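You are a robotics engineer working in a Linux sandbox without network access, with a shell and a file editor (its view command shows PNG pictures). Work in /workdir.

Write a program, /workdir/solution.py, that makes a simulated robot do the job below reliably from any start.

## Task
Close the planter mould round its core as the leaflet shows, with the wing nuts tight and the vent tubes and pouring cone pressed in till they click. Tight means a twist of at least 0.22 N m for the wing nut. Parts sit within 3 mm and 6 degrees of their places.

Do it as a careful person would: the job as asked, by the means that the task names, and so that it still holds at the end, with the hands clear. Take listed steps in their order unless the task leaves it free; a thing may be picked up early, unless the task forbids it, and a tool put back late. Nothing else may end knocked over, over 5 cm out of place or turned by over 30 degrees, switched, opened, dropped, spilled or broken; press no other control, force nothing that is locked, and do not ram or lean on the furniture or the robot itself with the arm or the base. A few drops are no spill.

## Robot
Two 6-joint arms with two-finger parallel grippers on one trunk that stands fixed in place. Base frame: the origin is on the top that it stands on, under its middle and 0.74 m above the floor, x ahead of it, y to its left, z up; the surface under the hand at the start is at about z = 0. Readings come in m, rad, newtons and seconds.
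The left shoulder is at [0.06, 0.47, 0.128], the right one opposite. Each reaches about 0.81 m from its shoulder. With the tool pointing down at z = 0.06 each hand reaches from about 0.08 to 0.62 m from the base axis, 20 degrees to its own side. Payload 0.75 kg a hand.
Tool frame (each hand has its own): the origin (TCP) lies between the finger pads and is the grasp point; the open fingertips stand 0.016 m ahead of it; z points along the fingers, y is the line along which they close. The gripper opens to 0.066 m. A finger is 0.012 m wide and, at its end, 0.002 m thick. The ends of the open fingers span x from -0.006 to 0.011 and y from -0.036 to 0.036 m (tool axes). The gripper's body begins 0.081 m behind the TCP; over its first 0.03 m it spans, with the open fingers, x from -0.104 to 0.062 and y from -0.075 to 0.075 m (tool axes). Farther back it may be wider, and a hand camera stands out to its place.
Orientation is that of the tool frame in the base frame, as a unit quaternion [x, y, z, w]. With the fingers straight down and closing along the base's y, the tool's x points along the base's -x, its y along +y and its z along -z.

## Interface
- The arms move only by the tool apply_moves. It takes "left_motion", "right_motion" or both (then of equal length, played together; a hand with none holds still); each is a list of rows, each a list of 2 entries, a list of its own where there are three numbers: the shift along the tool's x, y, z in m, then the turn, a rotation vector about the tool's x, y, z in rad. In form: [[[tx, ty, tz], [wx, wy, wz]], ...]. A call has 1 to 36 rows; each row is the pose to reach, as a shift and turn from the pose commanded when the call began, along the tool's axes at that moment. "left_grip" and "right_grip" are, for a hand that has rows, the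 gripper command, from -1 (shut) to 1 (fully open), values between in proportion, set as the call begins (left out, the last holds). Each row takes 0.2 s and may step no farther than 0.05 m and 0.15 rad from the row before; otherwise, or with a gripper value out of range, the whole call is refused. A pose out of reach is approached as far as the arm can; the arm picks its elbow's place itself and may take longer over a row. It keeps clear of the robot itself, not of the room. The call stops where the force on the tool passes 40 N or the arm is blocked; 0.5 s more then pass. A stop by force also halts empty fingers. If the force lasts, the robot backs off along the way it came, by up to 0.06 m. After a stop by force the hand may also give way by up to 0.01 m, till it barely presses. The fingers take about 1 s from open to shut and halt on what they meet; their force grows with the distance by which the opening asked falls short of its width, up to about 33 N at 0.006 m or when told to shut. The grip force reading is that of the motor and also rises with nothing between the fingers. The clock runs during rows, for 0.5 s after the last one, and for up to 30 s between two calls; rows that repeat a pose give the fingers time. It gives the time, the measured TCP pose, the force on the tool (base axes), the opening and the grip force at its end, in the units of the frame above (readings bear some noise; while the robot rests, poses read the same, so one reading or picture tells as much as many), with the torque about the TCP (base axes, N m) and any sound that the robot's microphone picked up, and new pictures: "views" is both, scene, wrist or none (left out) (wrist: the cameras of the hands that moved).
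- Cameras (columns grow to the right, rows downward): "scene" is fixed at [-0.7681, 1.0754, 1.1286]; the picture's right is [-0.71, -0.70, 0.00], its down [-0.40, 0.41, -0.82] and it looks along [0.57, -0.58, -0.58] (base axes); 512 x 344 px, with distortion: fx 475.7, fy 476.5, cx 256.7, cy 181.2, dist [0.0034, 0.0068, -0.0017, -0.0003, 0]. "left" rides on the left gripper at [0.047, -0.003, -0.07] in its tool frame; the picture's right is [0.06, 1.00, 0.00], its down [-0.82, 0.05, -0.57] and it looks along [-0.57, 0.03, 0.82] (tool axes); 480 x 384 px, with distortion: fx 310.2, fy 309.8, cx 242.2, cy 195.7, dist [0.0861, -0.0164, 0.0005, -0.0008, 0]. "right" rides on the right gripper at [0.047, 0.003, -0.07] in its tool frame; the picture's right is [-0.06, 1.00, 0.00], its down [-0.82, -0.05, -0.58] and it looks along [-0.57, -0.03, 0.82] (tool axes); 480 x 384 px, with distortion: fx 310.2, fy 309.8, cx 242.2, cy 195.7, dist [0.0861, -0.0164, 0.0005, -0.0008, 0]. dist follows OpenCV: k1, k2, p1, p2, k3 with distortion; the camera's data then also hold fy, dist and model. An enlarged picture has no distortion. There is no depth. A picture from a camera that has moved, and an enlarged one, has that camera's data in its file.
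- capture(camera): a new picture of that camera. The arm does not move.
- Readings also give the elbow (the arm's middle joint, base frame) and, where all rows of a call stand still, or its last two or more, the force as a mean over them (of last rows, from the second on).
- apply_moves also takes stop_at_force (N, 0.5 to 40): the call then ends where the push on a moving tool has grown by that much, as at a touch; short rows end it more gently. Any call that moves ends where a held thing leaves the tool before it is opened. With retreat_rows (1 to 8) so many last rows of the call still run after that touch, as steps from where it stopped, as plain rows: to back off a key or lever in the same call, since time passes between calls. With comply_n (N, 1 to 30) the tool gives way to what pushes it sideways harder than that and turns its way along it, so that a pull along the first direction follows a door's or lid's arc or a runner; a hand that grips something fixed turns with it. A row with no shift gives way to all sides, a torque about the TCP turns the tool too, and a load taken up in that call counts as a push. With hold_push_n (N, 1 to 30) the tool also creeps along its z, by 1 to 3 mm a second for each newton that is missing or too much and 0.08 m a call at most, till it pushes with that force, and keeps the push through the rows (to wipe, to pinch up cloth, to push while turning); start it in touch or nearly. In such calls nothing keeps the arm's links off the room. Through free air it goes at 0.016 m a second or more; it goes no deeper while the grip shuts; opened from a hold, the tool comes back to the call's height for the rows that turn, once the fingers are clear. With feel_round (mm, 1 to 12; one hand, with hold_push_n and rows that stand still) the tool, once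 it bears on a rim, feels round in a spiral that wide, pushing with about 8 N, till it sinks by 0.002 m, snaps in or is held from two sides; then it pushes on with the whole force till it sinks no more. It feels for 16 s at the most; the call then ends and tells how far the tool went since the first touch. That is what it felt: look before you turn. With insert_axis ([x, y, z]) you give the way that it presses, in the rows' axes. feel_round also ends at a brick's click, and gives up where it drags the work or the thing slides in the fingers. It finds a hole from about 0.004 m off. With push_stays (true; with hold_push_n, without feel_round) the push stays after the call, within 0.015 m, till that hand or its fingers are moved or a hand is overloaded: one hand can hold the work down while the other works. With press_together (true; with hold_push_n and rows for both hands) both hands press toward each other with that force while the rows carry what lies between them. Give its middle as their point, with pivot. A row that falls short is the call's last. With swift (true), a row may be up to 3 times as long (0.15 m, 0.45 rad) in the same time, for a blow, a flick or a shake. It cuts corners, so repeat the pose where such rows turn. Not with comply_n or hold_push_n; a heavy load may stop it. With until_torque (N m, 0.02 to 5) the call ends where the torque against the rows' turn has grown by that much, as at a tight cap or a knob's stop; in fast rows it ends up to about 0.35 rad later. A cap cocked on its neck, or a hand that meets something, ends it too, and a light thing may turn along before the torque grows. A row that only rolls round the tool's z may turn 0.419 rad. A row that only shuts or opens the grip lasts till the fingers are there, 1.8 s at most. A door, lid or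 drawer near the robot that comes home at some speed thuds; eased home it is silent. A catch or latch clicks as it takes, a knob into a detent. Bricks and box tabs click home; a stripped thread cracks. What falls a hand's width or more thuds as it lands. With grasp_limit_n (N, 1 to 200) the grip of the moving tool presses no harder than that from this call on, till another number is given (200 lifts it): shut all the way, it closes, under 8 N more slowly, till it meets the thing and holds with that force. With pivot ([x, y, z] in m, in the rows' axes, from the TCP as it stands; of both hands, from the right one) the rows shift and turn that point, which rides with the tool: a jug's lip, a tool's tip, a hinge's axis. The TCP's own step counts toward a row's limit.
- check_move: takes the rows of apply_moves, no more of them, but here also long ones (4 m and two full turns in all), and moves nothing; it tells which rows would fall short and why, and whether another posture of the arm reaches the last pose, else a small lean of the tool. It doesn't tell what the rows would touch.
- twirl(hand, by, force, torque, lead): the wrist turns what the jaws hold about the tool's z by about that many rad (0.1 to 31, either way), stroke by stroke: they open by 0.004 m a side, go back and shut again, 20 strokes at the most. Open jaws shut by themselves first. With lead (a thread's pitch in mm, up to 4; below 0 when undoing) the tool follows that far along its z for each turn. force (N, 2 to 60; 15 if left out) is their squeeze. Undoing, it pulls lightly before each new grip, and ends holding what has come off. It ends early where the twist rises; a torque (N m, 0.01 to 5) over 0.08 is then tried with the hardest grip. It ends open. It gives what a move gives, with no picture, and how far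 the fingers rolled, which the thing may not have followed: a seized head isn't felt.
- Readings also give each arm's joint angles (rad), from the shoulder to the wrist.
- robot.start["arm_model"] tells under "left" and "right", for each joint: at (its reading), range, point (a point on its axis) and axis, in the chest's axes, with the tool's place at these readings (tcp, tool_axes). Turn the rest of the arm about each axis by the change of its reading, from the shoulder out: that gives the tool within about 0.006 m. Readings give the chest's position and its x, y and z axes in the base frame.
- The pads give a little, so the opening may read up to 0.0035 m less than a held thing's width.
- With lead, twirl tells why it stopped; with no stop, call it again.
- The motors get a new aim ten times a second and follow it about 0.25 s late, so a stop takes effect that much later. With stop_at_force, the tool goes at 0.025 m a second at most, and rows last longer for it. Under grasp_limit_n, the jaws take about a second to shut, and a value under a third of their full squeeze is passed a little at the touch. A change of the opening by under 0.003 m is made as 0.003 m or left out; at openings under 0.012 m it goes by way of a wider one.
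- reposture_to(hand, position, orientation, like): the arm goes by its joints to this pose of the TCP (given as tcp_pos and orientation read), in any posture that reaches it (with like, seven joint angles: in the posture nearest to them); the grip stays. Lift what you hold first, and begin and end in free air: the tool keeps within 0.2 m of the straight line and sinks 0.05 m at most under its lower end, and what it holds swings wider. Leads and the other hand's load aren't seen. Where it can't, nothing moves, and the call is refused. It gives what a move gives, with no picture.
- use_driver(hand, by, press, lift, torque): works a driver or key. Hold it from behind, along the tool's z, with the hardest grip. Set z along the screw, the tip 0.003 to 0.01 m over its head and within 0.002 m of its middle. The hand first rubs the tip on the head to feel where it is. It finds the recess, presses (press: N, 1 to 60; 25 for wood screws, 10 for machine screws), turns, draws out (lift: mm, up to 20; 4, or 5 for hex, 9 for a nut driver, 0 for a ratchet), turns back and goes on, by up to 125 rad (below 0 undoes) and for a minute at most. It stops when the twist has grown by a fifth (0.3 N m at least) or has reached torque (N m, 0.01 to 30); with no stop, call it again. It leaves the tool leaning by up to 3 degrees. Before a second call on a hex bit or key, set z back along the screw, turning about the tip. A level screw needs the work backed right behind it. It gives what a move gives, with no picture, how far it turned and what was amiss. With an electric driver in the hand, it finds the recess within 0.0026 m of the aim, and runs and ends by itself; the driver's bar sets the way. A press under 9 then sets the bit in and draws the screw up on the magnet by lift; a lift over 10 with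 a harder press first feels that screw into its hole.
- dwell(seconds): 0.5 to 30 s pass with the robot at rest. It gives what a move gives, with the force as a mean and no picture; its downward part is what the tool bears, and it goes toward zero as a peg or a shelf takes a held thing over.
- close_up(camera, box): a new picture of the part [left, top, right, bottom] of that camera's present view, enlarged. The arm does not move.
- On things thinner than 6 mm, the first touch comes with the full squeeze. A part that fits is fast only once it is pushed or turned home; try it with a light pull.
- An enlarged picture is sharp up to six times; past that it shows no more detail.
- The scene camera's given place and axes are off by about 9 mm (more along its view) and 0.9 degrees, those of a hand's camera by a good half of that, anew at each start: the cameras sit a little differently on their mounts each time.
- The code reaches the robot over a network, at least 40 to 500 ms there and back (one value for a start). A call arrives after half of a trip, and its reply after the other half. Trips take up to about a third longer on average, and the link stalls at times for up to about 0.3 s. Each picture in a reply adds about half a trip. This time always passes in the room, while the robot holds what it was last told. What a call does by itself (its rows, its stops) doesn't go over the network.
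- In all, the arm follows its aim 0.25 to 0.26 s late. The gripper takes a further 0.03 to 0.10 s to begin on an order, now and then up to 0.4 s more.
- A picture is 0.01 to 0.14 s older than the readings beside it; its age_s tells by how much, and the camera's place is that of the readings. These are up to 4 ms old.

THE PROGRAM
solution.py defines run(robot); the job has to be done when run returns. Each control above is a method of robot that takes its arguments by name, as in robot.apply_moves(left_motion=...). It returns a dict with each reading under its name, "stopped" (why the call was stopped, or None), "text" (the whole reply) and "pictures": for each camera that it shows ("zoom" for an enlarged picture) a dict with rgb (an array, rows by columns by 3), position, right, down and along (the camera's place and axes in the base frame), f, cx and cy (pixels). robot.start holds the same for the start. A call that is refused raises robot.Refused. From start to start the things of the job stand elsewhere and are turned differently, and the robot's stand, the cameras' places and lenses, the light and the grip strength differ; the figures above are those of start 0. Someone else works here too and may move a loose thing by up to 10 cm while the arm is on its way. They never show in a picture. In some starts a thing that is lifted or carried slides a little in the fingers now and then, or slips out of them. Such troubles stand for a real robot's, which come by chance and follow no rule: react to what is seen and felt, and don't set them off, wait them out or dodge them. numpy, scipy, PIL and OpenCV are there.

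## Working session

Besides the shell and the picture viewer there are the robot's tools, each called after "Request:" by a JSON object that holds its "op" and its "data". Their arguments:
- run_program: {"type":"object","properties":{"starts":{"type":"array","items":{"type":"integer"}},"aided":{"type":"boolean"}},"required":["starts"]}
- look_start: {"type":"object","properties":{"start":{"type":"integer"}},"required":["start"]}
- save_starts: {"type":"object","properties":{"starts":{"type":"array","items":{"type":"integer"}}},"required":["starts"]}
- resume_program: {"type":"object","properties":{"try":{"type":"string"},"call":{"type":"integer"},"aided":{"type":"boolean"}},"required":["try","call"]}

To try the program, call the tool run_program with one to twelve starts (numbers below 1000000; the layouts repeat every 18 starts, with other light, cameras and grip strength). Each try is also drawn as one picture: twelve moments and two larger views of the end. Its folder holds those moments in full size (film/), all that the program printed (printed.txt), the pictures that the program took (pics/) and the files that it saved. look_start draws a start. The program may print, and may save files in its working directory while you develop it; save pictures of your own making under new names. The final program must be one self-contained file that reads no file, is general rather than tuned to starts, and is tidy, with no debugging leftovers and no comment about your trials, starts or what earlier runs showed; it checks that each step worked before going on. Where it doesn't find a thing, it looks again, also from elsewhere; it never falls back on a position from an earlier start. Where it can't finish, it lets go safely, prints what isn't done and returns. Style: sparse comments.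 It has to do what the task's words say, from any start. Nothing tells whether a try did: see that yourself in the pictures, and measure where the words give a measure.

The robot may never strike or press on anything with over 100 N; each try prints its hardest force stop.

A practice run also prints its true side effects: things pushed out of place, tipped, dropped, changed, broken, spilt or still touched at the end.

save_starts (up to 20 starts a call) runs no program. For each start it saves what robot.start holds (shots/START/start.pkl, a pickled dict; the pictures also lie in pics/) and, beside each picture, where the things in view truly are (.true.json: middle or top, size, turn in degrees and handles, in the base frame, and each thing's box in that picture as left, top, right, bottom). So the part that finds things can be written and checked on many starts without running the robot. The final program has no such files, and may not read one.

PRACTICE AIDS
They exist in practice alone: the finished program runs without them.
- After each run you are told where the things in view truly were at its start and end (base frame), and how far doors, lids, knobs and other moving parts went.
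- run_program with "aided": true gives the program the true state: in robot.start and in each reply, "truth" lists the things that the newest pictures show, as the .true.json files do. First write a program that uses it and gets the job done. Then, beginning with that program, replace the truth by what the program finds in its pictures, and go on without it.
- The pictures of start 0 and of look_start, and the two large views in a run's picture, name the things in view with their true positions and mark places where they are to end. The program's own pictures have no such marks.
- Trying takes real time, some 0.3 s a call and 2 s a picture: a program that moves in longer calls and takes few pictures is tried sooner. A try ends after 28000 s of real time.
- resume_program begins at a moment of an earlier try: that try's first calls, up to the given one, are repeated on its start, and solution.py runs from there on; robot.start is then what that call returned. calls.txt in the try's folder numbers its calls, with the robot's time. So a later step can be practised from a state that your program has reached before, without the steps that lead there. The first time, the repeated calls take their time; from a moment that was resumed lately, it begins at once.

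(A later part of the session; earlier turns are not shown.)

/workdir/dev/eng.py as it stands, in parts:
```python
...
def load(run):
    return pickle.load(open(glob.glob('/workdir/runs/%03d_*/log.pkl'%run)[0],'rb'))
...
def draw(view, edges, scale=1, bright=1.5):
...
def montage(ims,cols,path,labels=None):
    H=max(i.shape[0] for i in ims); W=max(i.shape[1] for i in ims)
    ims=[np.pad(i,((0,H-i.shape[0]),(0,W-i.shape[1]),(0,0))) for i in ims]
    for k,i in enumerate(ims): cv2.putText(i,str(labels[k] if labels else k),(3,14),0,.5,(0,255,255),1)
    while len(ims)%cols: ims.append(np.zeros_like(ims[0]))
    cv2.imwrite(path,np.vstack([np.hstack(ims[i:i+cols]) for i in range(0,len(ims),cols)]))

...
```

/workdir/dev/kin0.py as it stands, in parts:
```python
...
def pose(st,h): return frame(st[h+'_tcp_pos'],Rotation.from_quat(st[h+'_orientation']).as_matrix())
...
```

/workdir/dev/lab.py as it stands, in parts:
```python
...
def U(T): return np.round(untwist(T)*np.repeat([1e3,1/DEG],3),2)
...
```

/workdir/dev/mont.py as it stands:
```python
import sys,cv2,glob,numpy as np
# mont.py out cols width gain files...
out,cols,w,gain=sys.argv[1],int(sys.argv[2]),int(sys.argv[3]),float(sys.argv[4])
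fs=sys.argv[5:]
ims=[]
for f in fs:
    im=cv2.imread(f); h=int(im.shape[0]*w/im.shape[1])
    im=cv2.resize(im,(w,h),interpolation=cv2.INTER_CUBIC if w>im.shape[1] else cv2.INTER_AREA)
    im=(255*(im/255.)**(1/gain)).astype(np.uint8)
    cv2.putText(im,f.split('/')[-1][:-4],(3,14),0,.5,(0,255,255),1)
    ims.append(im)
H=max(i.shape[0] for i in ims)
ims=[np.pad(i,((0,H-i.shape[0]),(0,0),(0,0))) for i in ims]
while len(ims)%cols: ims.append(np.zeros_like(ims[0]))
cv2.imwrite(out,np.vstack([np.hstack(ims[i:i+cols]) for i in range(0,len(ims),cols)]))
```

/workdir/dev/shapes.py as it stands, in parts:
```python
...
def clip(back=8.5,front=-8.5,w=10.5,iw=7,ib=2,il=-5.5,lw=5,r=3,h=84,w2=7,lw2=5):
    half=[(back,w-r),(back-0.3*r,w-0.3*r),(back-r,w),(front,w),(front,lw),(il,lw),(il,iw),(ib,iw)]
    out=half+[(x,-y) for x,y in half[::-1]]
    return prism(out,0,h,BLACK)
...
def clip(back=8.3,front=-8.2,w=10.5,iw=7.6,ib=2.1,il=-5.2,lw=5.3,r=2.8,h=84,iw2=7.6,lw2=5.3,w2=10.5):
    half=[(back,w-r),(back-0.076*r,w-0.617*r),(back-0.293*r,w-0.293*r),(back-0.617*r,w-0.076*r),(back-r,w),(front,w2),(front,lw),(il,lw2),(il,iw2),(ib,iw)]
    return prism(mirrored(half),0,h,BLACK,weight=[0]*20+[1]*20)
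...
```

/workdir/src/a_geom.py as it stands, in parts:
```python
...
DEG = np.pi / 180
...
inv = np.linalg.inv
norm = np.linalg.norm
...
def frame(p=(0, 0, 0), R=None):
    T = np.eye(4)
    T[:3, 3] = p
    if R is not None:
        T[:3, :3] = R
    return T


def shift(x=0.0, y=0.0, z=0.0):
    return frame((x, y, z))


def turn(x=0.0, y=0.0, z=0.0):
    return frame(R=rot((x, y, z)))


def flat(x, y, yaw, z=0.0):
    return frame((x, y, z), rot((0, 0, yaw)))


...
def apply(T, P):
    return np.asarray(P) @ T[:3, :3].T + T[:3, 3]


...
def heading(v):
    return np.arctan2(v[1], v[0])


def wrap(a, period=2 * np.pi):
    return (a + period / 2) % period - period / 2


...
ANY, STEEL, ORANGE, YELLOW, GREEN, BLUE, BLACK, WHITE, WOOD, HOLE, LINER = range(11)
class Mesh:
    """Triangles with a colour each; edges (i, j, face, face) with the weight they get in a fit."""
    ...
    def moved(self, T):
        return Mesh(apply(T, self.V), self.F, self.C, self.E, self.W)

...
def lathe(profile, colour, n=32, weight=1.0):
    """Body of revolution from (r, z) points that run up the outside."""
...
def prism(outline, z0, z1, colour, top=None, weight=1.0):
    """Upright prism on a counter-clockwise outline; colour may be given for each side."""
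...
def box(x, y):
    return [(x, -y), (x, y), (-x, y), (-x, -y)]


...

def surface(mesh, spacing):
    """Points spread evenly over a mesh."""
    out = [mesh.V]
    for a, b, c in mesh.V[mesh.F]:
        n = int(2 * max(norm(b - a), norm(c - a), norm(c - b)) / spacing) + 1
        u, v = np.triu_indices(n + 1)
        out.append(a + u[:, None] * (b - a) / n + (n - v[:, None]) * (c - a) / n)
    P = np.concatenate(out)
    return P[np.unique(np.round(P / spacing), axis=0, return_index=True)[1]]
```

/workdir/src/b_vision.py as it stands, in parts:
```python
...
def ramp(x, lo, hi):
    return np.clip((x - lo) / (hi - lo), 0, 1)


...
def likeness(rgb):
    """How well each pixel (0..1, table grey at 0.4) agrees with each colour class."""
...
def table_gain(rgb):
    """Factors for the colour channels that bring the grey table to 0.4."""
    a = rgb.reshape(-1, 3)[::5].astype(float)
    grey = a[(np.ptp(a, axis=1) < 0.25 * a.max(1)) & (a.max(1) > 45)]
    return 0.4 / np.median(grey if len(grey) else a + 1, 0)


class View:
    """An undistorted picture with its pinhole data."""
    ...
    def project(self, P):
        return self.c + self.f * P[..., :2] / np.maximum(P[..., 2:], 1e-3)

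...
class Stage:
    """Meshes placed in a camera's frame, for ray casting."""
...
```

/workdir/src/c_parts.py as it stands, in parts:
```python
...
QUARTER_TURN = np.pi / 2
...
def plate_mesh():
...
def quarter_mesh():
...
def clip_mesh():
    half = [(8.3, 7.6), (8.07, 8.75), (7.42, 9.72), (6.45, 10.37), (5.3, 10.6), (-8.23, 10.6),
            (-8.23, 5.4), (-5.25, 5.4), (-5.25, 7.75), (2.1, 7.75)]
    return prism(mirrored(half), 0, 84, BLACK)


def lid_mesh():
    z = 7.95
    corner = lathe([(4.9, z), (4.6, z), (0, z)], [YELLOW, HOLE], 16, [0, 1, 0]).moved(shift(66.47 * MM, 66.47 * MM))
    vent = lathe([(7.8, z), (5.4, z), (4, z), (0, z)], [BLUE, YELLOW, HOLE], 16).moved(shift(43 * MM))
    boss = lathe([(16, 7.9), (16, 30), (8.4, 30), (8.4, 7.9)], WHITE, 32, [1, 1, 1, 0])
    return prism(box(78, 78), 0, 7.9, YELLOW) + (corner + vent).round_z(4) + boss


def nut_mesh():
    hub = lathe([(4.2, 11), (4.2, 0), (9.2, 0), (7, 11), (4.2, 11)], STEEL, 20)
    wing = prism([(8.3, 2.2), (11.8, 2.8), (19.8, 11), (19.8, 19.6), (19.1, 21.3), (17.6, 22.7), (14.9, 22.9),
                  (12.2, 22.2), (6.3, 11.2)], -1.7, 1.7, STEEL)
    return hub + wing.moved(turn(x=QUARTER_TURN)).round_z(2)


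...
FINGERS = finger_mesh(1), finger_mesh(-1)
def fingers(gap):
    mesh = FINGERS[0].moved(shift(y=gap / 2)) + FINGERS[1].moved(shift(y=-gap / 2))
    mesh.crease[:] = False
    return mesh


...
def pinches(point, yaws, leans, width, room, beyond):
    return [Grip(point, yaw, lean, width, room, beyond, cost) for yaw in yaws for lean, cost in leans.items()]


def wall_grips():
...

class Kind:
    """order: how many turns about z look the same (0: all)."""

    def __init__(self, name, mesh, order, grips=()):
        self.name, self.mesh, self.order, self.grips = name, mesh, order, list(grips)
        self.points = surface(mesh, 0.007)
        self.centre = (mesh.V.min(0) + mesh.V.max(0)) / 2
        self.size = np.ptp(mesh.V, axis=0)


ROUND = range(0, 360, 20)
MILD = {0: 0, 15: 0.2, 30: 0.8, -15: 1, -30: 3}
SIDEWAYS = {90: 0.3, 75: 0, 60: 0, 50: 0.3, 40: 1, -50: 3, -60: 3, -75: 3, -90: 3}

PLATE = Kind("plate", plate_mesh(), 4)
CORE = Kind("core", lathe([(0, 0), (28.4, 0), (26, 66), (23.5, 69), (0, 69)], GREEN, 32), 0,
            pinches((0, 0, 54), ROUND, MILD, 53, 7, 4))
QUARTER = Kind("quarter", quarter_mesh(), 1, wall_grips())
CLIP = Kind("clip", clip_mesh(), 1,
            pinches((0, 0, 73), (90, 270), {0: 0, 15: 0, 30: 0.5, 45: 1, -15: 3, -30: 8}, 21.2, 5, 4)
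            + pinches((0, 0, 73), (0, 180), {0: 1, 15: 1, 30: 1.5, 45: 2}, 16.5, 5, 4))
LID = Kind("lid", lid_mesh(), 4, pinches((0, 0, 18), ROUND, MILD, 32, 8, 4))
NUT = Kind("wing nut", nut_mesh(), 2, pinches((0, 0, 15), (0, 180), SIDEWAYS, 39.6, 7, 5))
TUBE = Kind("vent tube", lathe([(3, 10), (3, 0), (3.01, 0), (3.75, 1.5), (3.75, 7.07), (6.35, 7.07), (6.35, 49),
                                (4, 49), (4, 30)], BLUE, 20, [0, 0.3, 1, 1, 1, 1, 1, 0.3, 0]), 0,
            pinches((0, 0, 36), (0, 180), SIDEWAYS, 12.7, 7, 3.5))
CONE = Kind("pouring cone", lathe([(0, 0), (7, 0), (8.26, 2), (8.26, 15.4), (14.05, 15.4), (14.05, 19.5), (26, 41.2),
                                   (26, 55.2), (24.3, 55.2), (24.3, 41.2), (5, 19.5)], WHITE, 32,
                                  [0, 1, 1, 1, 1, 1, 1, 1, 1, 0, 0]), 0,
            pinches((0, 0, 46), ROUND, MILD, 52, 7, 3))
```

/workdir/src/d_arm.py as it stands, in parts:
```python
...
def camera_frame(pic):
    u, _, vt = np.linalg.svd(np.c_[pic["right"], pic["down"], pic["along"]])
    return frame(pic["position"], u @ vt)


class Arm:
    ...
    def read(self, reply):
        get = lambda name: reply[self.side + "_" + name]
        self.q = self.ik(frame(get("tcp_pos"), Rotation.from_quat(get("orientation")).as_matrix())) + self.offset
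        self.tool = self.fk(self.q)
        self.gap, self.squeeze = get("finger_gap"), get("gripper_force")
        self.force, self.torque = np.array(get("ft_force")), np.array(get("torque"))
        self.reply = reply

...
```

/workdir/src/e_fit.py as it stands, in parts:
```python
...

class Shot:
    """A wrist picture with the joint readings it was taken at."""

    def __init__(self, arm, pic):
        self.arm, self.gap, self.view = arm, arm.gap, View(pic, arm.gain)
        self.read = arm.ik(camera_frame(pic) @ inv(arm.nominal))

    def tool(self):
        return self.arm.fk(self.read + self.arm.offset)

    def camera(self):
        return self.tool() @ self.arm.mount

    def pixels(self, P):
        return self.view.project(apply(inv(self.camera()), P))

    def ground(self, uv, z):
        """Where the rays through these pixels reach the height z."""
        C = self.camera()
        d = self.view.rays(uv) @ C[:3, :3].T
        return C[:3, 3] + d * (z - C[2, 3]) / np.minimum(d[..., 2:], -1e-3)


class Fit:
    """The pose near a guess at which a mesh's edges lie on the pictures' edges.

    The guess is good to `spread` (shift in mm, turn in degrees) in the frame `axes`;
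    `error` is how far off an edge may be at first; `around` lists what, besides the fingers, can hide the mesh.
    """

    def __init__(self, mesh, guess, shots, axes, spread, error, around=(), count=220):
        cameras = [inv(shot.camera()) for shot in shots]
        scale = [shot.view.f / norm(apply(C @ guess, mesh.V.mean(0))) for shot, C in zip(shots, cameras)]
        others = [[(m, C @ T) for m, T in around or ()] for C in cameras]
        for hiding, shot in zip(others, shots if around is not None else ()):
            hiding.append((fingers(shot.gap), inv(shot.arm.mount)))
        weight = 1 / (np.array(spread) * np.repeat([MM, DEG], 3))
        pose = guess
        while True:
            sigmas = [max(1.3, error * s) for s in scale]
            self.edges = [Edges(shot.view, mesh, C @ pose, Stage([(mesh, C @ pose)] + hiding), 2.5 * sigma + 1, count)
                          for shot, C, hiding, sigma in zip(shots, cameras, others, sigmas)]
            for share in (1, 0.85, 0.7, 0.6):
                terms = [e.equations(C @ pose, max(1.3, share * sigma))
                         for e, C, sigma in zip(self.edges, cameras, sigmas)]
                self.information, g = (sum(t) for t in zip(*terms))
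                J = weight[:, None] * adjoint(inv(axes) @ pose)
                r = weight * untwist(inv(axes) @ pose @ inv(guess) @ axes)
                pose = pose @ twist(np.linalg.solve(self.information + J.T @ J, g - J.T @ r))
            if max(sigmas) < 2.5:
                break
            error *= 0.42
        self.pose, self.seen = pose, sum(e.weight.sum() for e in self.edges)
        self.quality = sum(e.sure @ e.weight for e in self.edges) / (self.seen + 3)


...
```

View /workdir/tmp/m.png

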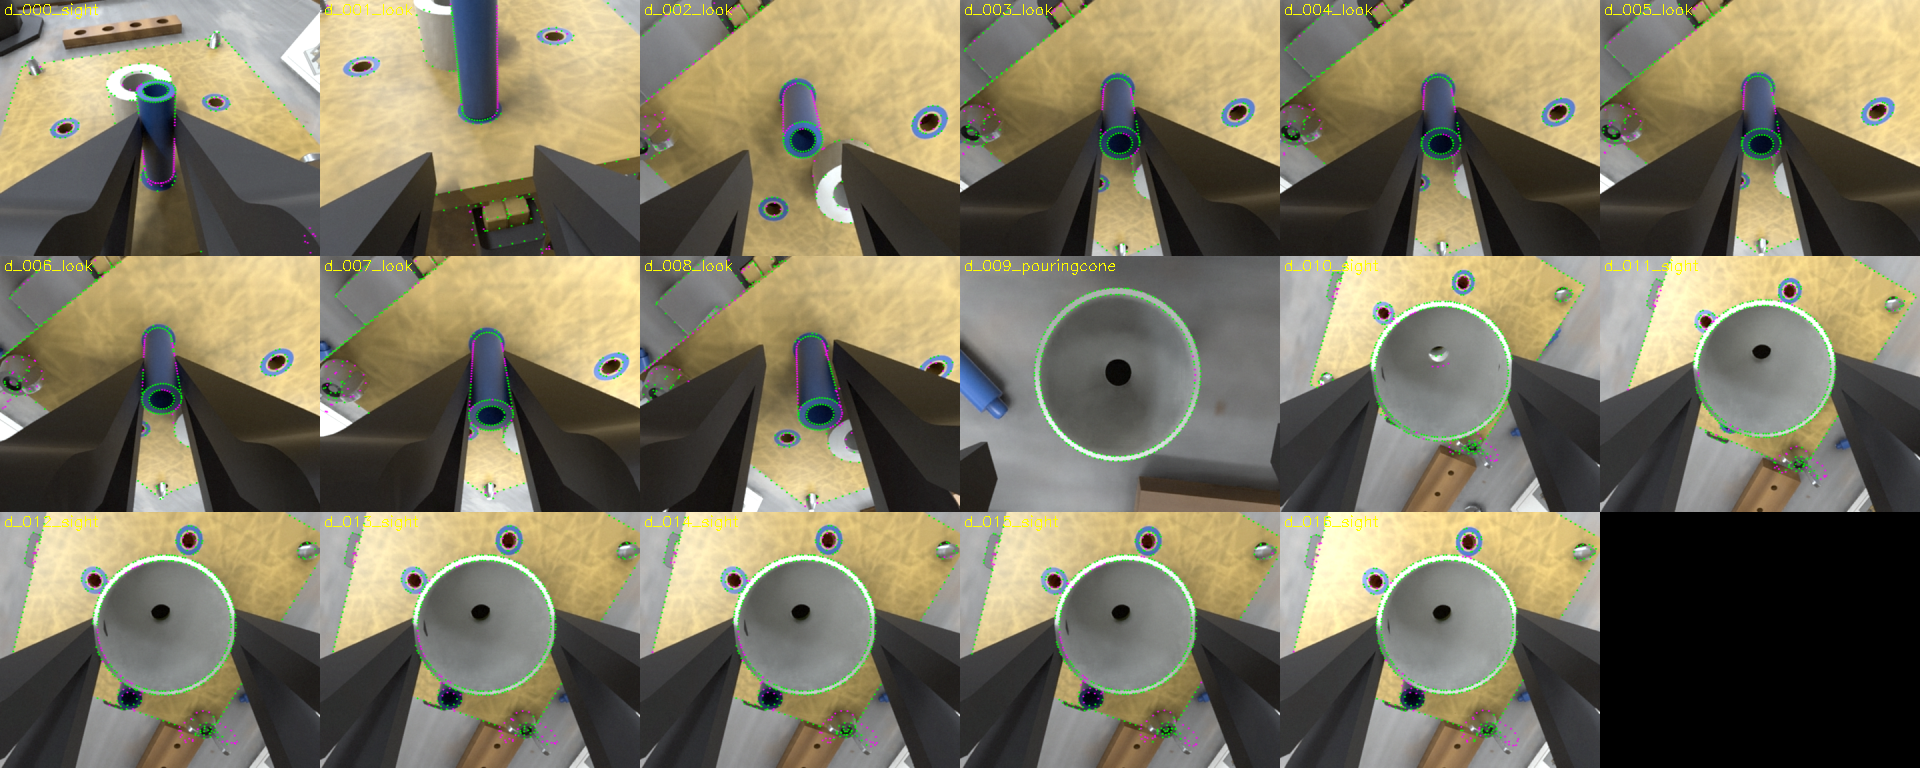

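```bash
cd /workdir/dev; python3 - <<'E'
from lab import *
for n,name,k,o in load(34):
    if n in (418,450): print({a:b for a,b in o.items() if not a.startswith(('left','right','chest'))}.keys()); print(o['text'][-300:]); print([ (a,b) for a,b in o.items() if 'hear' in a or 'sound' in a])
E
```

```text
dict_keys(['stopped', 'text', 'time_s', 'heard'])
: 25.6
right_joint angles: [1.068, 0.532, 0.0, 1.023, -0.051, 1.566, -0.01]
right_elbow: [0.1578, -0.292, 0.3559]
right joints allow a turn about the tool's z of: [2.967, -2.967]
chest position: [-0.0001, 0.0, 0.1279]
chest axes: [[1.0, 0.0, 0.0002], [0.0, 1.0, 0.0], [-0.0002, 0.0, 1.0]]
heard: snap
[('heard', 'snap')]
dict_keys(['stopped', 'text', 'time_s', 'heard'])
rce: 24.6
right_joint angles: [1.025, 0.52, 0.0, 0.998, 0.161, 1.442, 2.077]
right_elbow: [0.1639, -0.298, 0.359]
right joints allow a turn about the tool's z of: [0.873, -5.061]
chest position: [-0.0001, 0.0, 0.1279]
chest axes: [[1.0, 0.0, 0.0002], [0.0, 1.0, 0.0], [-0.0002, 0.0, 1.0]]
heard: snap
[('heard', 'snap')]
```

```bash
cd /workdir; python3 - <<'E'
import json,glob,collections
seen={}
for f in glob.glob('shots/*/pics/*.true.json')+glob.glob('runs/*/pics/*.true.json'):
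    d=json.load(open(f))
    d=d if isinstance(d,list) else d.get('things',d)
    for t in d:
        seen.setdefault(t['name'],t)
for k,v in seen.items(): print(v)
E
python3 dev/mont.py tmp/m.png 4 480 1 $(for s in 0 1 2 3 4 5 6 7 9 10 12 13 14 15 16 17; do echo shots/$s/pics/000_scene.png; done)
```

```text
{'name': 'mould plate', 'centre': [0.285, 0.02, 0.063], 'size': [0.21, 0.21, 0.126], 'yaw': 167.0, 'tilt': 0, 'foot_top_z': [0.0, 0.126], 'box': [249, 138, 311, 199]}
{'name': 'mould core', 'centre': [0.47, -0.034, 0.035], 'size': [0.058, 0.056, 0.069], 'yaw': -32.0, 'tilt': 0, 'foot_top_z': [0.0, 0.069], 'box': [258, 118, 270, 134]}
{'name': 'mould quarter', 'centre': [0.231, 0.222, 0.045], 'size': [0.043, 0.119, 0.09], 'yaw': -58.0, 'tilt': 0, 'foot_top_z': [0.0, 0.09], 'box': [237, 198, 260, 213]}
{'name': 'flange clip', 'centre': [0.305, 0.392, 0.047], 'size': [0.017, 0.021, 0.084], 'yaw': 95.0, 'tilt': 0, 'foot_top_z': [0.005, 0.089], 'box': [197, 206, 207, 215]}
{'name': 'mould lid', 'centre': [0.152, -0.24, 0.015], 'size': [0.156, 0.156, 0.03], 'yaw': 31.0, 'tilt': 0, 'foot_top_z': [0.0, 0.03], 'box': [322, 137, 368, 182]}
{'name': 'wing nut', 'centre': [0.51, -0.267, 0.009], 'size': [0.04, 0.018, 0.023], 'yaw': -19.0, 'tilt': 90, 'foot_top_z': [0.0, 0.018], 'box': [297, 91, 303, 99]}
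{'name': 'vent tube', 'centre': [0.332, -0.348, 0.007], 'size': [0.013, 0.013, 0.049], 'yaw': 136.0, 'tilt': 90, 'foot_top_z': [0.0, 0.013], 'box': [337, 109, 340, 120]}
```

View /workdir/tmp/m.png

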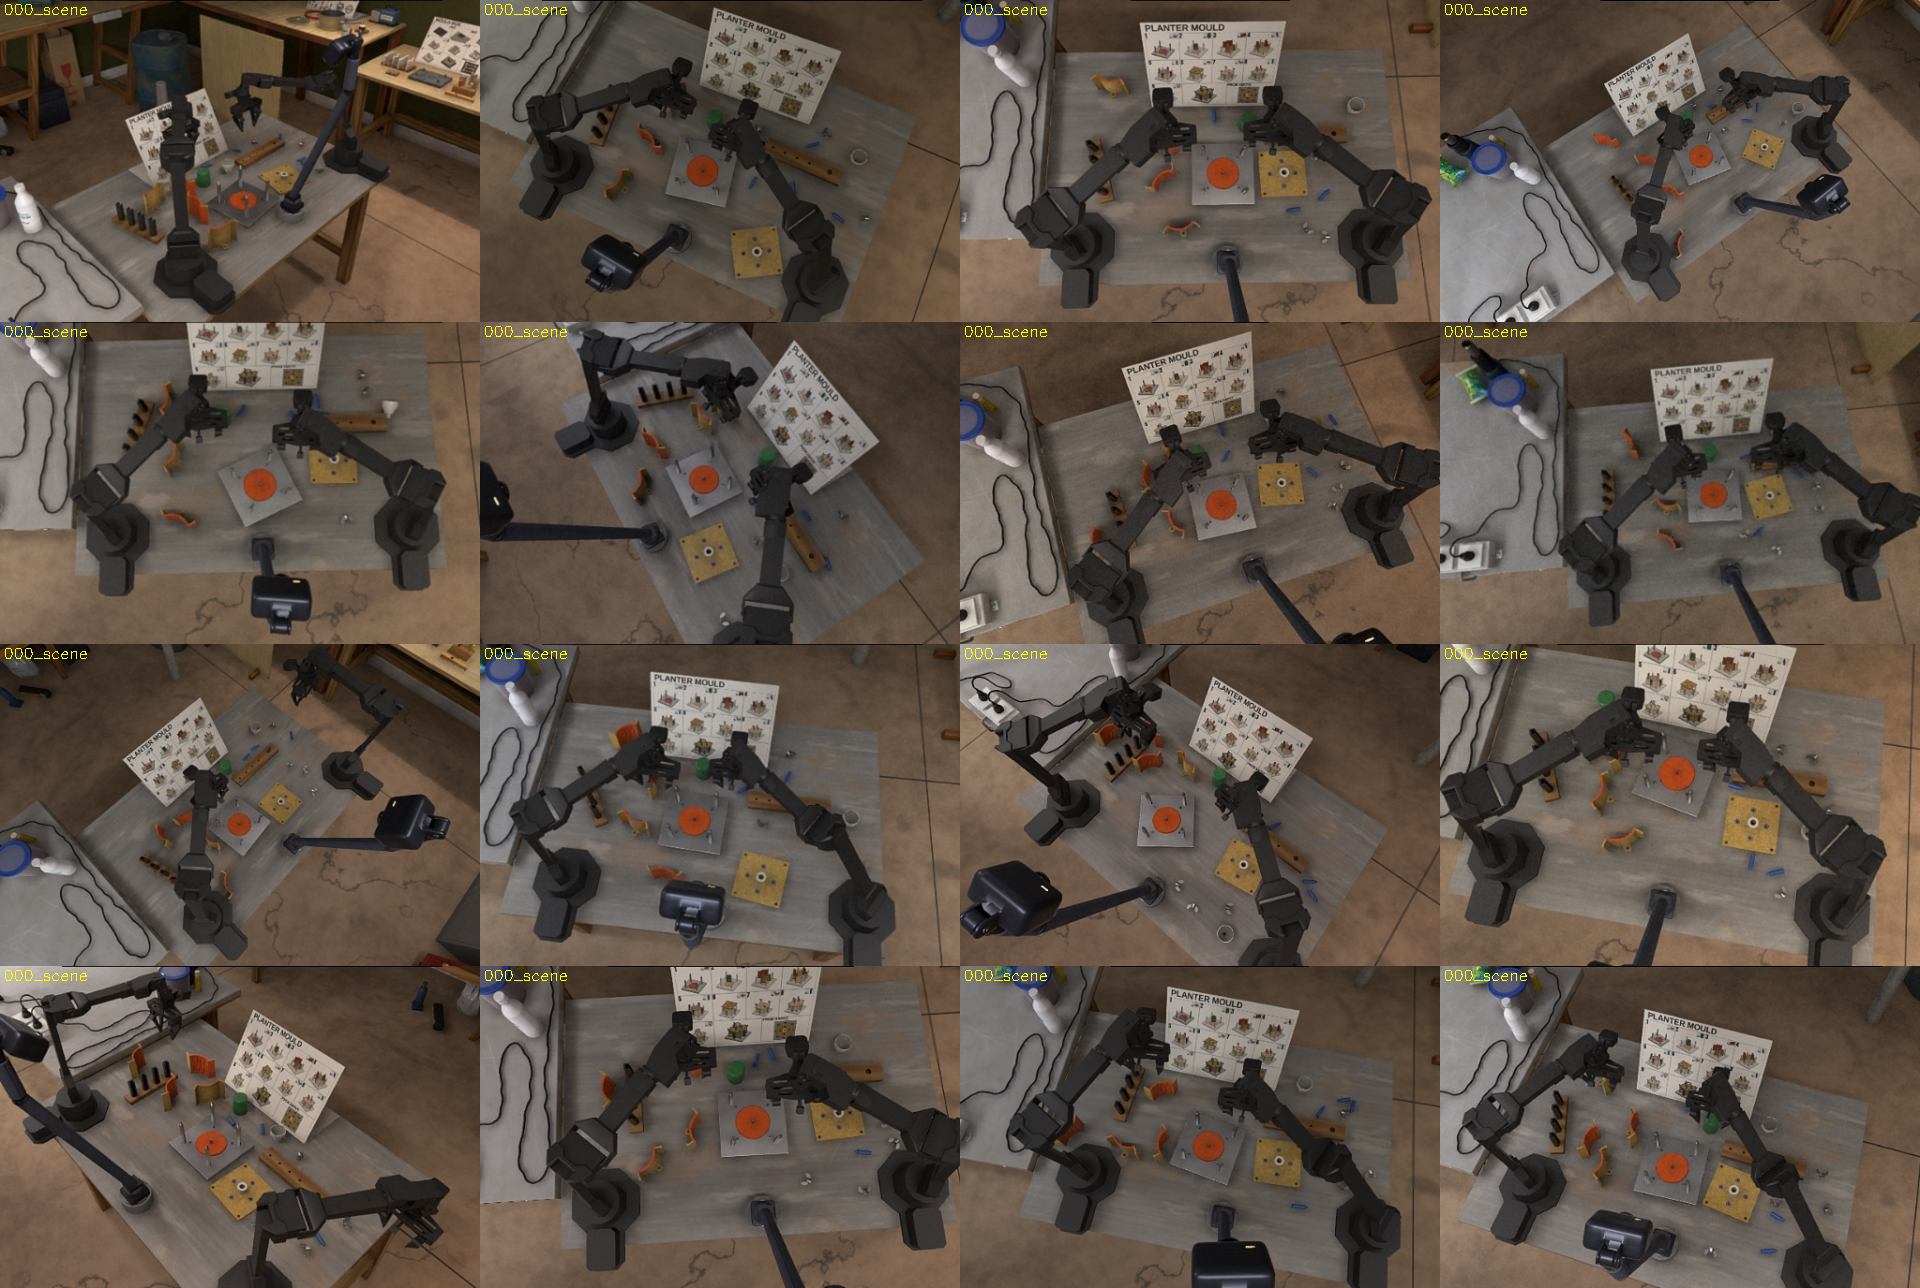

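```bash
cd /workdir/dev; cat > leaf.py <<'E'
from lab import *
from scipy.optimize import least_squares
data=[]
for s in (1,2,3,5,6,7,9,10,12,14,16,17):
    st=pickle.load(open('/workdir/shots/%d/start.pkl'%s,'rb')); pic=st['pictures']['scene']; rgb=pic['rgb']; C=camera_frame(pic)
    g=table_gain(rgb); im=rgb*g; v=im.min(2); m=(v>0.55).astype(np.uint8); m=cv2.morphologyEx(m,cv2.MORPH_CLOSE,np.ones((3,3)))
    p=apply(inv(C),[.65,0,.12]); uv=p[:2]/p[2]*pic['f']+[pic['cx'],pic['cy']]
    cs=cv2.findContours(m,cv2.RETR_EXTERNAL,cv2.CHAIN_APPROX_NONE)[0]; c=max(cs,key=lambda c:cv2.contourArea(c)*(norm(c.mean((0,1))-uv)<70))
    q=cv2.approxPolyN(cv2.convexHull(c),4)[0] if hasattr(cv2,'approxPolyN') else None
    d=np.c_[(q-[pic['cx']-.5,pic['cy']-.5])/pic['f'],np.ones(4)]@C[:3,:3].T
    G=C[:3,3]+d*(-C[2,3]/d[:,2:]); o=np.argsort(G[:,0]); lo=o[:2][np.argsort(G[o[:2],1])]; hi=o[2:][np.argsort(G[o[2:],1])]
    print(s,np.round(g*255,2),np.round(G[lo,:2],3).ravel(),'w %.3f'%norm(G[lo[0]]-G[lo[1]]),'yaw %.0f'%(heading(G[lo[1]]-G[lo[0]])/DEG-90),end=' ')
    def r(x):
        T=flat(*x[:3]); P=apply(T,[[0,-x[3]/2,0],[0,x[3]/2,0],[x[4],-x[3]/2,x[5]],[x[4],x[3]/2,x[5]]]); P=apply(inv(C),P)
        return (P[:,:2]/P[:,2:]*pic['f']+[pic['cx']-.5,pic['cy']-.5]-q[np.r_[lo,hi]]).ravel()
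    f=least_squares(r,[.56,0,0,.4,.15,.25]); print(f.x.round(3),abs(f.fun).max().round(1))
E
timeout 100 python3 leaf.py; cd ..; python3 - <<'E'
import pickle,glob
for f in ['ck/n4_14.pkl','ck/k1_14.pkl']: pass
E
ls runs/034_start14/pics | head -5; ls runs/033_start14/pics | tail -30 | tr '\n' ' '
```

```text
1 [1.24 1.32 1.46] [ 0.565 -0.235  0.544  0.185] w 0.420 yaw 3 [ 0.555 -0.025  0.052  0.421  0.147  0.258] 0.1
2 [1.01 1.09 1.16] [ 0.54  -0.172  0.539  0.249] w 0.422 yaw 0 [0.539 0.039 0.002 0.422 0.15  0.256] 0.1
3 [0.94 0.98 1.02] [ 0.537 -0.22   0.542  0.202] w 0.422 yaw -1 [ 0.54  -0.009 -0.007  0.422  0.158  0.255] 0.2
5 [1.13 1.19 1.21] [ 0.544 -0.143  0.546  0.291] w 0.434 yaw -0 [ 0.545  0.075 -0.012  0.432  0.16   0.258] 0.5
6 [1.02 1.12 1.21] [ 0.533 -0.208  0.531  0.212] w 0.420 yaw 0 [0.532 0.002 0.007 0.42  0.151 0.264] 0.1
7 [1.06 1.11 1.17] [ 0.548 -0.218  0.533  0.202] w 0.421 yaw 2 [ 0.54  -0.007  0.033  0.422  0.157  0.251] 0.4
9 [1.04 1.11 1.17] [ 0.566 -0.17   0.568  0.259] w 0.429 yaw -0 [ 0.567  0.043 -0.002  0.426  0.154  0.254] 0.6
10 [1.   1.04 1.09] [ 0.552 -0.147  0.557  0.274] w 0.422 yaw -1 [ 0.555  0.063 -0.018  0.422  0.145  0.269] 0.4
12 [0.99 1.09 1.15] [ 0.564 -0.124  0.558  0.298] w 0.422 yaw 1 [0.561 0.087 0.011 0.422 0.144 0.269] 0.1
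14 [0.92 1.01 1.1 ] [ 0.592 -0.194  0.599  0.239] w 0.433 yaw -1 [ 0.595  0.022 -0.017  0.435  0.153  0.267] 0.2
16 [1.09 1.16 1.21] [ 0.521 -0.11   0.53   0.316] w 0.426 yaw -1 [ 0.525  0.103 -0.028  0.426  0.135  0.285] 0.4
17 [0.96 1.03 1.09] [ 0.501 -0.178  0.458  0.234] w 0.415 yaw 6 [0.48  0.028 0.048 0.417 0.162 0.231] 3.1
457_zoom.json
457_zoom.png
460_zoom.json
460_zoom.png
463_zoom.json
403_zoom.json 403_zoom.png 445_zoom.json 445_zoom.png 452_zoom.json 452_zoom.png 456_zoom.json 456_zoom.png 458_zoom.json 458_zoom.png 461_zoom.json 461_zoom.png 463_zoom.json 463_zoom.png 465_zoom.json 465_zoom.png 
```

```bash
cd /workdir; cp -r src src_old; python3 - <<'E'
import re
s=open('src/c_parts.py').read()
a=s.index("class Kind:"); 
s=s[:a]+'''class Kind:
    """order: how many turns about z look the same (0: all); clue: what marks it in a picture;
    lying: the poses, besides upright, in which it can rest on the table."""

    def __init__(self, name, mesh, order, count, clue, grips=(), lying=()):
        self.name, self.mesh, self.order, self.count, self.clue = name, mesh, order, count, clue
        self.grips, self.points = list(grips), surface(mesh, 0.007)
        self.centre = (mesh.V.min(0) + mesh.V.max(0)) / 2
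        self.size = np.ptp(mesh.V, axis=0)
        self.rests = []
        for T in [np.eye(4)] + list(lying):
            self.rests.append(shift(*-apply(T, self.centre)[:2], -apply(T, mesh.V)[:, 2].min()) @ T)


ROUND = range(0, 360, 20)
MILD = {0: 0, 15: 0.2, 30: 0.8, -15: 1, -30: 3}
SIDEWAYS = {90: 0.3, 75: 0, 60: 0, 50: 0.3, 40: 1, -50: 3, -60: 3, -75: 3, -90: 3}
ON_ITS_SIDE = [turn(x=QUARTER_TURN)]

PLATE = Kind("plate", plate_mesh(), 4, 1, [ORANGE])
CORE = Kind("core", lathe([(0, 0), (28.4, 0), (26, 66), (23.5, 69), (0, 69)], GREEN, 32), 0, 1, [GREEN],
            pinches((0, 0, 54), ROUND, MILD, 53, 7, 4))
QUARTER = Kind("quarter", quarter_mesh(), 1, 4, [ORANGE, YELLOW], wall_grips())
CLIP = Kind("clip", clip_mesh(), 1, 4, [BLACK],
            pinches((0, 0, 73), (90, 270), {0: 0, 15: 0, 30: 0.5, 45: 1, -15: 3, -30: 8}, 21.2, 5, 4)
            + pinches((0, 0, 73), (0, 180), {0: 1, 15: 1, 30: 1.5, 45: 2}, 16.5, 5, 4))
LID = Kind("lid", lid_mesh(), 4, 1, [YELLOW], pinches((0, 0, 18), ROUND, MILD, 32, 8, 4))
NUT = Kind("wing nut", nut_mesh(), 2, 4, [STEEL], pinches((0, 0, 15), (0, 180), SIDEWAYS, 39.6, 7, 5), ON_ITS_SIDE)
TUBE = Kind("vent tube", lathe([(3, 10), (3, 0), (3.01, 0), (3.75, 1.5), (3.75, 7.07), (6.35, 7.07), (6.35, 49),
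                                (4, 49), (4, 30)], BLUE, 20, [0, 0.3, 1, 1, 1, 1, 1, 0.3, 0]), 0, 4, [BLUE],
            pinches((0, 0, 36), (0, 180), SIDEWAYS, 12.7, 7, 3.5), ON_ITS_SIDE)
CONE = Kind("pouring cone", lathe([(0, 0), (7, 0), (8.26, 2), (8.26, 15.4), (14.05, 15.4), (14.05, 19.5), (26, 41.2),
                                   (26, 55.2), (24.3, 55.2), (24.3, 41.2), (5, 19.5)], WHITE, 32,
                                  [0, 1, 1, 1, 1, 1, 1, 1, 1, 0, 0]), 0, 1, [WHITE],
            pinches((0, 0, 46), ROUND, MILD, 52, 7, 3), [turn(x=65 * DEG)])
BLOCK = Kind("block", prism(box(104, 20), 0, 20, WOOD), 2, 2, [WOOD])
LEAFLET = Kind("leaflet", prism([(1.5, h) for h in range(0, 298, 27)] + [(-1.5, 297), (-1.5, 0)], -210, 210, WHITE)
               .moved(turn(y=30 * DEG) @ turn(x=QUARTER_TURN)), 1, 1, [WHITE])
'''
open('src/c_parts.py','w').write(s)

s=open('src/e_fit.py').read()
a=s.index("class Shot:"); b=s.index("class Fit:")
s=s[:a]+'''class Shot:
    """A picture of a wrist camera with the joint readings it was taken at, or of the scene camera."""

    def __init__(self, arm, pic):
        self.arm, self.view = arm, View(pic, arm.gain if arm else table_gain(pic["rgb"]))
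        self.given, self.fingers = camera_frame(pic), []
        if arm:
            self.gap, self.read = arm.gap, arm.ik(self.given @ inv(arm.nominal))
            self.fingers = [(fingers(arm.gap), inv(arm.mount))]

    def tool(self):
        return self.arm.fk(self.read + self.arm.offset)

    def camera(self):
        return self.tool() @ self.arm.mount if self.arm else self.given

    def pixels(self, P):
        return self.view.project(apply(inv(self.camera()), P))


'''+s[b:]
s=s.replace("""        others = [[(m, C @ T) for m, T in around or ()] for C in cameras]
        for hiding, shot in zip(others, shots if around is not None else ()):
            hiding.append((fingers(shot.gap), inv(shot.arm.mount)))
""","""        others = [[] if around is None else shot.fingers + [(m, C @ T) for m, T in around]
                  for shot, C in zip(shots, cameras)]
""")
open('src/e_fit.py','w').write(s)
E
cat > src/g_find.py <<'E'
# ---------------------------------------------------------------- finding things

def clues(view):
    """For each colour class, how much each pixel of the picture at about 480 columns speaks for it."""
    scale = 480 / view.size[0]
    rgb = cv2.resize(view.rgb, None, fx=scale, fy=scale, interpolation=cv2.INTER_AREA)
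    out = likeness(cv2.GaussianBlur(rgb, (0, 0), 0.6))
    out[WHITE] *= ramp(rgb.min(2), 0.45, 0.62)
    return out


def silhouette(shot, placed, shape):
    mask = np.zeros(shape, np.uint8)
    C = inv(shot.camera())
    stage = Stage(shot.fingers + [(m, C @ T) for m, T in placed] + [(FINGERS[0], shift(z=-1))])
    uv = (shot.view.c + shot.view.f * stage.xy) * shape[1] / shot.view.size[0]
    for corners in np.round(np.clip(uv, -9000, 9000)).astype(np.int32):
        cv2.fillConvexPoly(mask, corners, 1)
    return cv2.dilate(mask, np.ones((5, 5), np.uint8))


class Search:
    """Looks for things in several pictures at once: every place on the table is tried against the colours seen
    along the rays through it, and the best places are checked by fitting the thing's edges."""

    CELL = 0.003

    def __init__(self, shots, lo=(-0.08, -0.66), hi=(0.8, 0.66)):
        self.shots, self.clues = shots, [clues(shot.view) for shot in shots]
        self.ground = np.mgrid[lo[0]:hi[0]:self.CELL, lo[1]:hi[1]:self.CELL].transpose(1, 2, 0)

    def layer(self, maps, z):
        P = np.dstack([self.ground, np.full(self.ground.shape[:2], z)])
        total = 0
        for shot, picture in zip(self.shots, maps):
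            uv = (shot.pixels(P) + 0.5) * picture.shape[1] / shot.view.size[0] - 0.5
            total = total + cv2.remap(picture, np.clip(uv, -9, 9000).astype(np.float32), None, cv2.INTER_LINEAR)
        return total[..., 0] / np.maximum(total[..., 1], 1)

    def votes(self, kind, rest, maps):
        """Yaws and, for each, how well the thing would explain the colours at every place."""
        mesh, upright = kind.mesh, rest[2, 2] > 0.99
        P = apply(rest, surface(Mesh(mesh.V, mesh.F, mesh.C, mesh.E, mesh.W), self.CELL, kind.clue))
        top = P[:, 2].max()
        levels = np.linspace(top, P[:, 2].min(), min(5, int(np.ptp(P[:, 2]) / 0.012) + 1), endpoint=False)
        slices = [(self.layer(maps, z), P[abs(P[:, 2] - z) < 0.0065 + 0.01 * (len(levels) < 3)]) for z in levels]
        yaws = np.arange(0, 360 / (kind.order or 360) if upright else 360, 15) * DEG
        half = int(norm(P[:, :2], axis=1).max() / self.CELL) + 6
        scores = np.zeros((len(yaws),) + self.ground.shape[:2], np.float32)
        for score, yaw in zip(scores, yaws):
            for layer, points in slices:
                inside = np.zeros((2 * half + 1,) * 2, np.float32)
                i, j = np.round(apply(turn(z=yaw), points)[:, :2] / self.CELL).astype(int).T + half
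                inside[i, j] = 1
                halo = cv2.dilate(inside, np.ones((9, 9))) - cv2.dilate(inside, np.ones((5, 5)))
                score += cv2.filter2D(layer, -1, inside / inside.sum() - 0.7 * halo / halo.sum()) / len(slices)
        return yaws, scores

    def seeing(self, point):
        """The shots that show a point, the nearest to their middle first."""
        off = [abs((shot.pixels(point) / shot.view.size - [0.5, 0.4]) * 2).max() for shot in self.shots]
        return [self.shots[k] for k in np.argsort(off) if off[k] < 1.05]

    def fit(self, kind, guess, known, views, error, count):
        centre = apply(guess, kind.centre)
        near = [(m, T) for m, T in known if norm(apply(T, m.V.mean(0)) - centre) < 0.2]
        return Fit(kind.mesh, guess, self.seeing(centre)[:views], frame(centre), (8, 8, 1, 0.3, 0.3, 15), error,
                   near, count)

    def find(self, kind, count, known, rests, tries=3):
        """Fits for up to `count` things besides the known ones."""
        maps = []
        for shot, clue in zip(self.shots, self.clues):
            free = np.float32(1 - silhouette(shot, known, clue.shape[1:]))
            maps.append(np.dstack([clue[kind.clue].max(0) * free, free]))
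        ballots = [self.votes(kind, rest, maps) for rest in rests]
        found, size = [], np.sort(kind.size)[1]
        for _ in range(count + tries):
            best = np.max([scores.max(0) for _, scores in ballots], 0)
            vote, peak = best.max(), self.ground.reshape(-1, 2)[best.argmax()]
            if vote < 0.15 or sum(f.quality > 0.6 for f in found) >= count:
                break
            near = norm(self.ground - peak, axis=2) < 0.006 + 0.2 * max(kind.size)
            guesses = [(s[near].max(), flat(*self.ground[near][s[near].argmax()], yaw) @ rest)
                       for rest, (yaws, scores) in zip(rests, ballots) for yaw, s in zip(yaws, scores)]
            guesses = [g for v, g in sorted(guesses, key=lambda o: -o[0])[:24] if v > 0.8 * vote - 0.05]
            around = known + [(kind.mesh, f.pose) for f in found if f.quality > 0.5]
            error = 0.002 + 0.03 * max(kind.size)
            if self.seeing(apply(guesses[0], kind.centre)):
                fit = max((self.fit(kind, g, around, 2, error, 60) for g in guesses), key=lambda f: f.quality)
                fit = self.fit(kind, fit.pose, around, 3, 0.5 * error, 150)
                fit.vote = vote
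                found.append(fit)
            for _, scores in ballots:
                scores[:, norm(self.ground - peak, axis=2) < 0.01 + 0.5 * size] = 0
        return sorted(found, key=lambda f: -f.quality)
E
python3 - <<'E'
s=open('/workdir/src/a_geom.py').read()
s=s.replace('''def surface(mesh, spacing):
    """Points spread evenly over a mesh."""
    out = [mesh.V]
    for a, b, c in mesh.V[mesh.F]:''','''def surface(mesh, spacing, colours=range(11)):
    """Points spread evenly over a mesh's faces of the given colours."""
    out = []
    for a, b, c in mesh.V[mesh.F[np.isin(mesh.C, colours)]]:''')
open('/workdir/src/a_geom.py','w').write(s)
s=open('/workdir/src/g_find.py').read()
s=s.replace("""        mesh, upright = kind.mesh, rest[2, 2] > 0.99
        P = apply(rest, surface(Mesh(mesh.V, mesh.F, mesh.C, mesh.E, mesh.W), self.CELL, kind.clue))
""","""        P, upright = apply(rest, surface(kind.mesh, self.CELL, kind.clue)), rest[2, 2] > 0.99
""")
open('/workdir/src/g_find.py','w').write(s)
E
cat > dev/t_scene.py <<'E'
from lab import *
import json
ims=[]
for s in list(range(18))+[22,31,40,48,103,207]:
    st=pickle.load(open('/workdir/shots/%d/start.pkl'%s,'rb')); t0=time.time()
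    shot=Shot(None,st['pictures']['scene']); S=Search([shot])
    tr=json.load(open('/workdir/shots/%d/pics/000_scene.true.json'%s)); tr=[t for t in (tr if isinstance(tr,list) else tr['things']) if t['name']=='mould plate'][0]
    f=S.find(PLATE,1,[],PLATE.rests,1); g=S.find(LEAFLET,1,[],LEAFLET.rests,0)
    print(s,[(round(x.vote,2),round(x.quality,2)) for x in f+g],np.round((f[0].pose[:2,3]-tr['centre'][:2])*1e3),round(wrap(heading(f[0].pose[:,0])/DEG-tr['yaw'],90)),U(g[0].pose)[[0,1,5]] if g else None,'%.1fs'%(time.time()-t0))
    ims.append(draw(shot.view,f[0].edges+(g[0].edges if g else [])))
montage(ims[:12],4,'/workdir/tmp/m.png')
E
cd dev; timeout 500 python3 t_scene.py
```

```text
0 [(np.float32(0.94), np.float64(0.8)), (np.float32(0.24), np.float64(0.64))] [ 2. 13.] -1 [ 712.79  222.41 -129.3 ] 2.1s
1 [(np.float32(0.97), np.float64(0.81)), (np.float32(0.42), np.float64(0.87))] [ 4. 12.] -1 [553.33 -25.7    3.45] 2.0s
2 [(np.float32(0.97), np.float64(0.82)), (np.float32(0.44), np.float64(0.82))] [ 2. -2.] 0 [538.26  38.27   0.25] 2.0s
3 [(np.float32(0.98), np.float64(0.82)), (np.float32(0.42), np.float64(0.66))] [-14. -11.] -2 [792.19  -9.96 178.47] 2.1s
4 [(np.float32(0.97), np.float64(0.82)), (np.float32(0.46), np.float64(0.7))] [ 17. -25.] 0 [753.55  -4.05 177.64] 2.1s
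5 [(np.float32(0.98), np.float64(0.83)), (np.float32(0.43), np.float64(0.82))] [-14.  12.] -1 [550.02  65.95   1.6 ] 2.1s
6 [(np.float32(0.97), np.float64(0.84)), (np.float32(0.43), np.float64(0.83))] [-24.  -6.] -1 [533.89   0.43   0.61] 1.9s
7 [(np.float32(0.96), np.float64(0.81)), (np.float32(0.44), np.float64(0.67))] [-20. -15.] 2 [670.03 -15.24 164.01] 2.0s
8 [(np.float32(0.69), np.float64(0.67)), (np.float32(0.47), np.float64(0.84))] [-11.  -6.] 11 [534.33 -17.68   1.19] 1.9s
9 [(np.float32(0.97), np.float64(0.81)), (np.float32(0.43), np.float64(0.85))] [  9. -11.] 0 [568.01  45.04   0.19] 1.9s
10 [(np.float32(0.98), np.float64(0.82)), (np.float32(0.47), np.float64(0.74))] [-3. -7.] 0 [721.2   58.33 177.66] 1.9s
11 [(np.float32(0.96), np.float64(0.82)), (np.float32(0.43), np.float64(0.76))] [ -1. -13.] 1 [718.46  -1.71 177.36] 2.0s
12 [(np.float32(0.96), np.float64(0.84)), (np.float32(0.39), np.float64(0.85))] [ 4. -1.] 0 [564.07  85.57   1.67] 2.0s
13 [(np.float32(0.98), np.float64(0.81)), (np.float32(0.36), np.float64(0.75))] [19. -4.] 0 [736.44 -20.08 176.36] 2.0s
14 [(np.float32(0.98), np.float64(0.81)), (np.float32(0.34), np.float64(0.85))] [30.  9.] 0 [602.65  19.25   2.22] 2.0s
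15 [(np.float32(0.97), np.float64(0.8)), (np.float32(0.45), np.float64(0.7))] [-11.  -2.] 1 [ 735.69   21.65 -172.31] 2.0s
16 [(np.float32(0.99), np.float64(0.83)), (np.float32(0.43), np.float64(0.8))] [18.  4.] 0 [529.85  92.32   0.4 ] 1.9s
17 [(np.float32(0.96), np.float64(0.82)), (np.float32(0.46), np.float64(0.77))] [-26. -27.] -1 [ 656.22   37.04 -177.31] 2.0s
22 [(np.float32(0.95), np.float64(0.84)), (np.float32(0.46), np.float64(0.86))] [ -5. -28.] -1 [550.75 -20.99   0.42] 2.0s
31 [(np.float32(0.61), np.float64(0.69)), (np.float32(0.34), np.float64(0.72))] [-4.  3.] 0 [ 767.79   25.48 -168.46] 2.1s
40 [(np.float32(0.98), np.float64(0.82)), (np.float32(0.46), np.float64(0.7))] [ 14. -19.] 0 [ 780.12   16.7  -168.76] 2.1s
48 [(np.float32(0.98), np.float64(0.84)), (np.float32(0.45), np.float64(0.76))] [-14.  -1.] 1 [ 846.78   79.97 -178.95] 2.0s
103 [(np.float32(0.98), np.float64(0.81)), (np.float32(0.45), np.float64(0.7))] [ 0. -2.] 1 [ 636.14  -17.69 -179.01] 1.9s
207 [(np.float32(0.97), np.float64(0.82)), (np.float32(0.44), np.float64(0.83))] [-13.   1.] 1 [551.66  55.9    0.17] 2.0s
```

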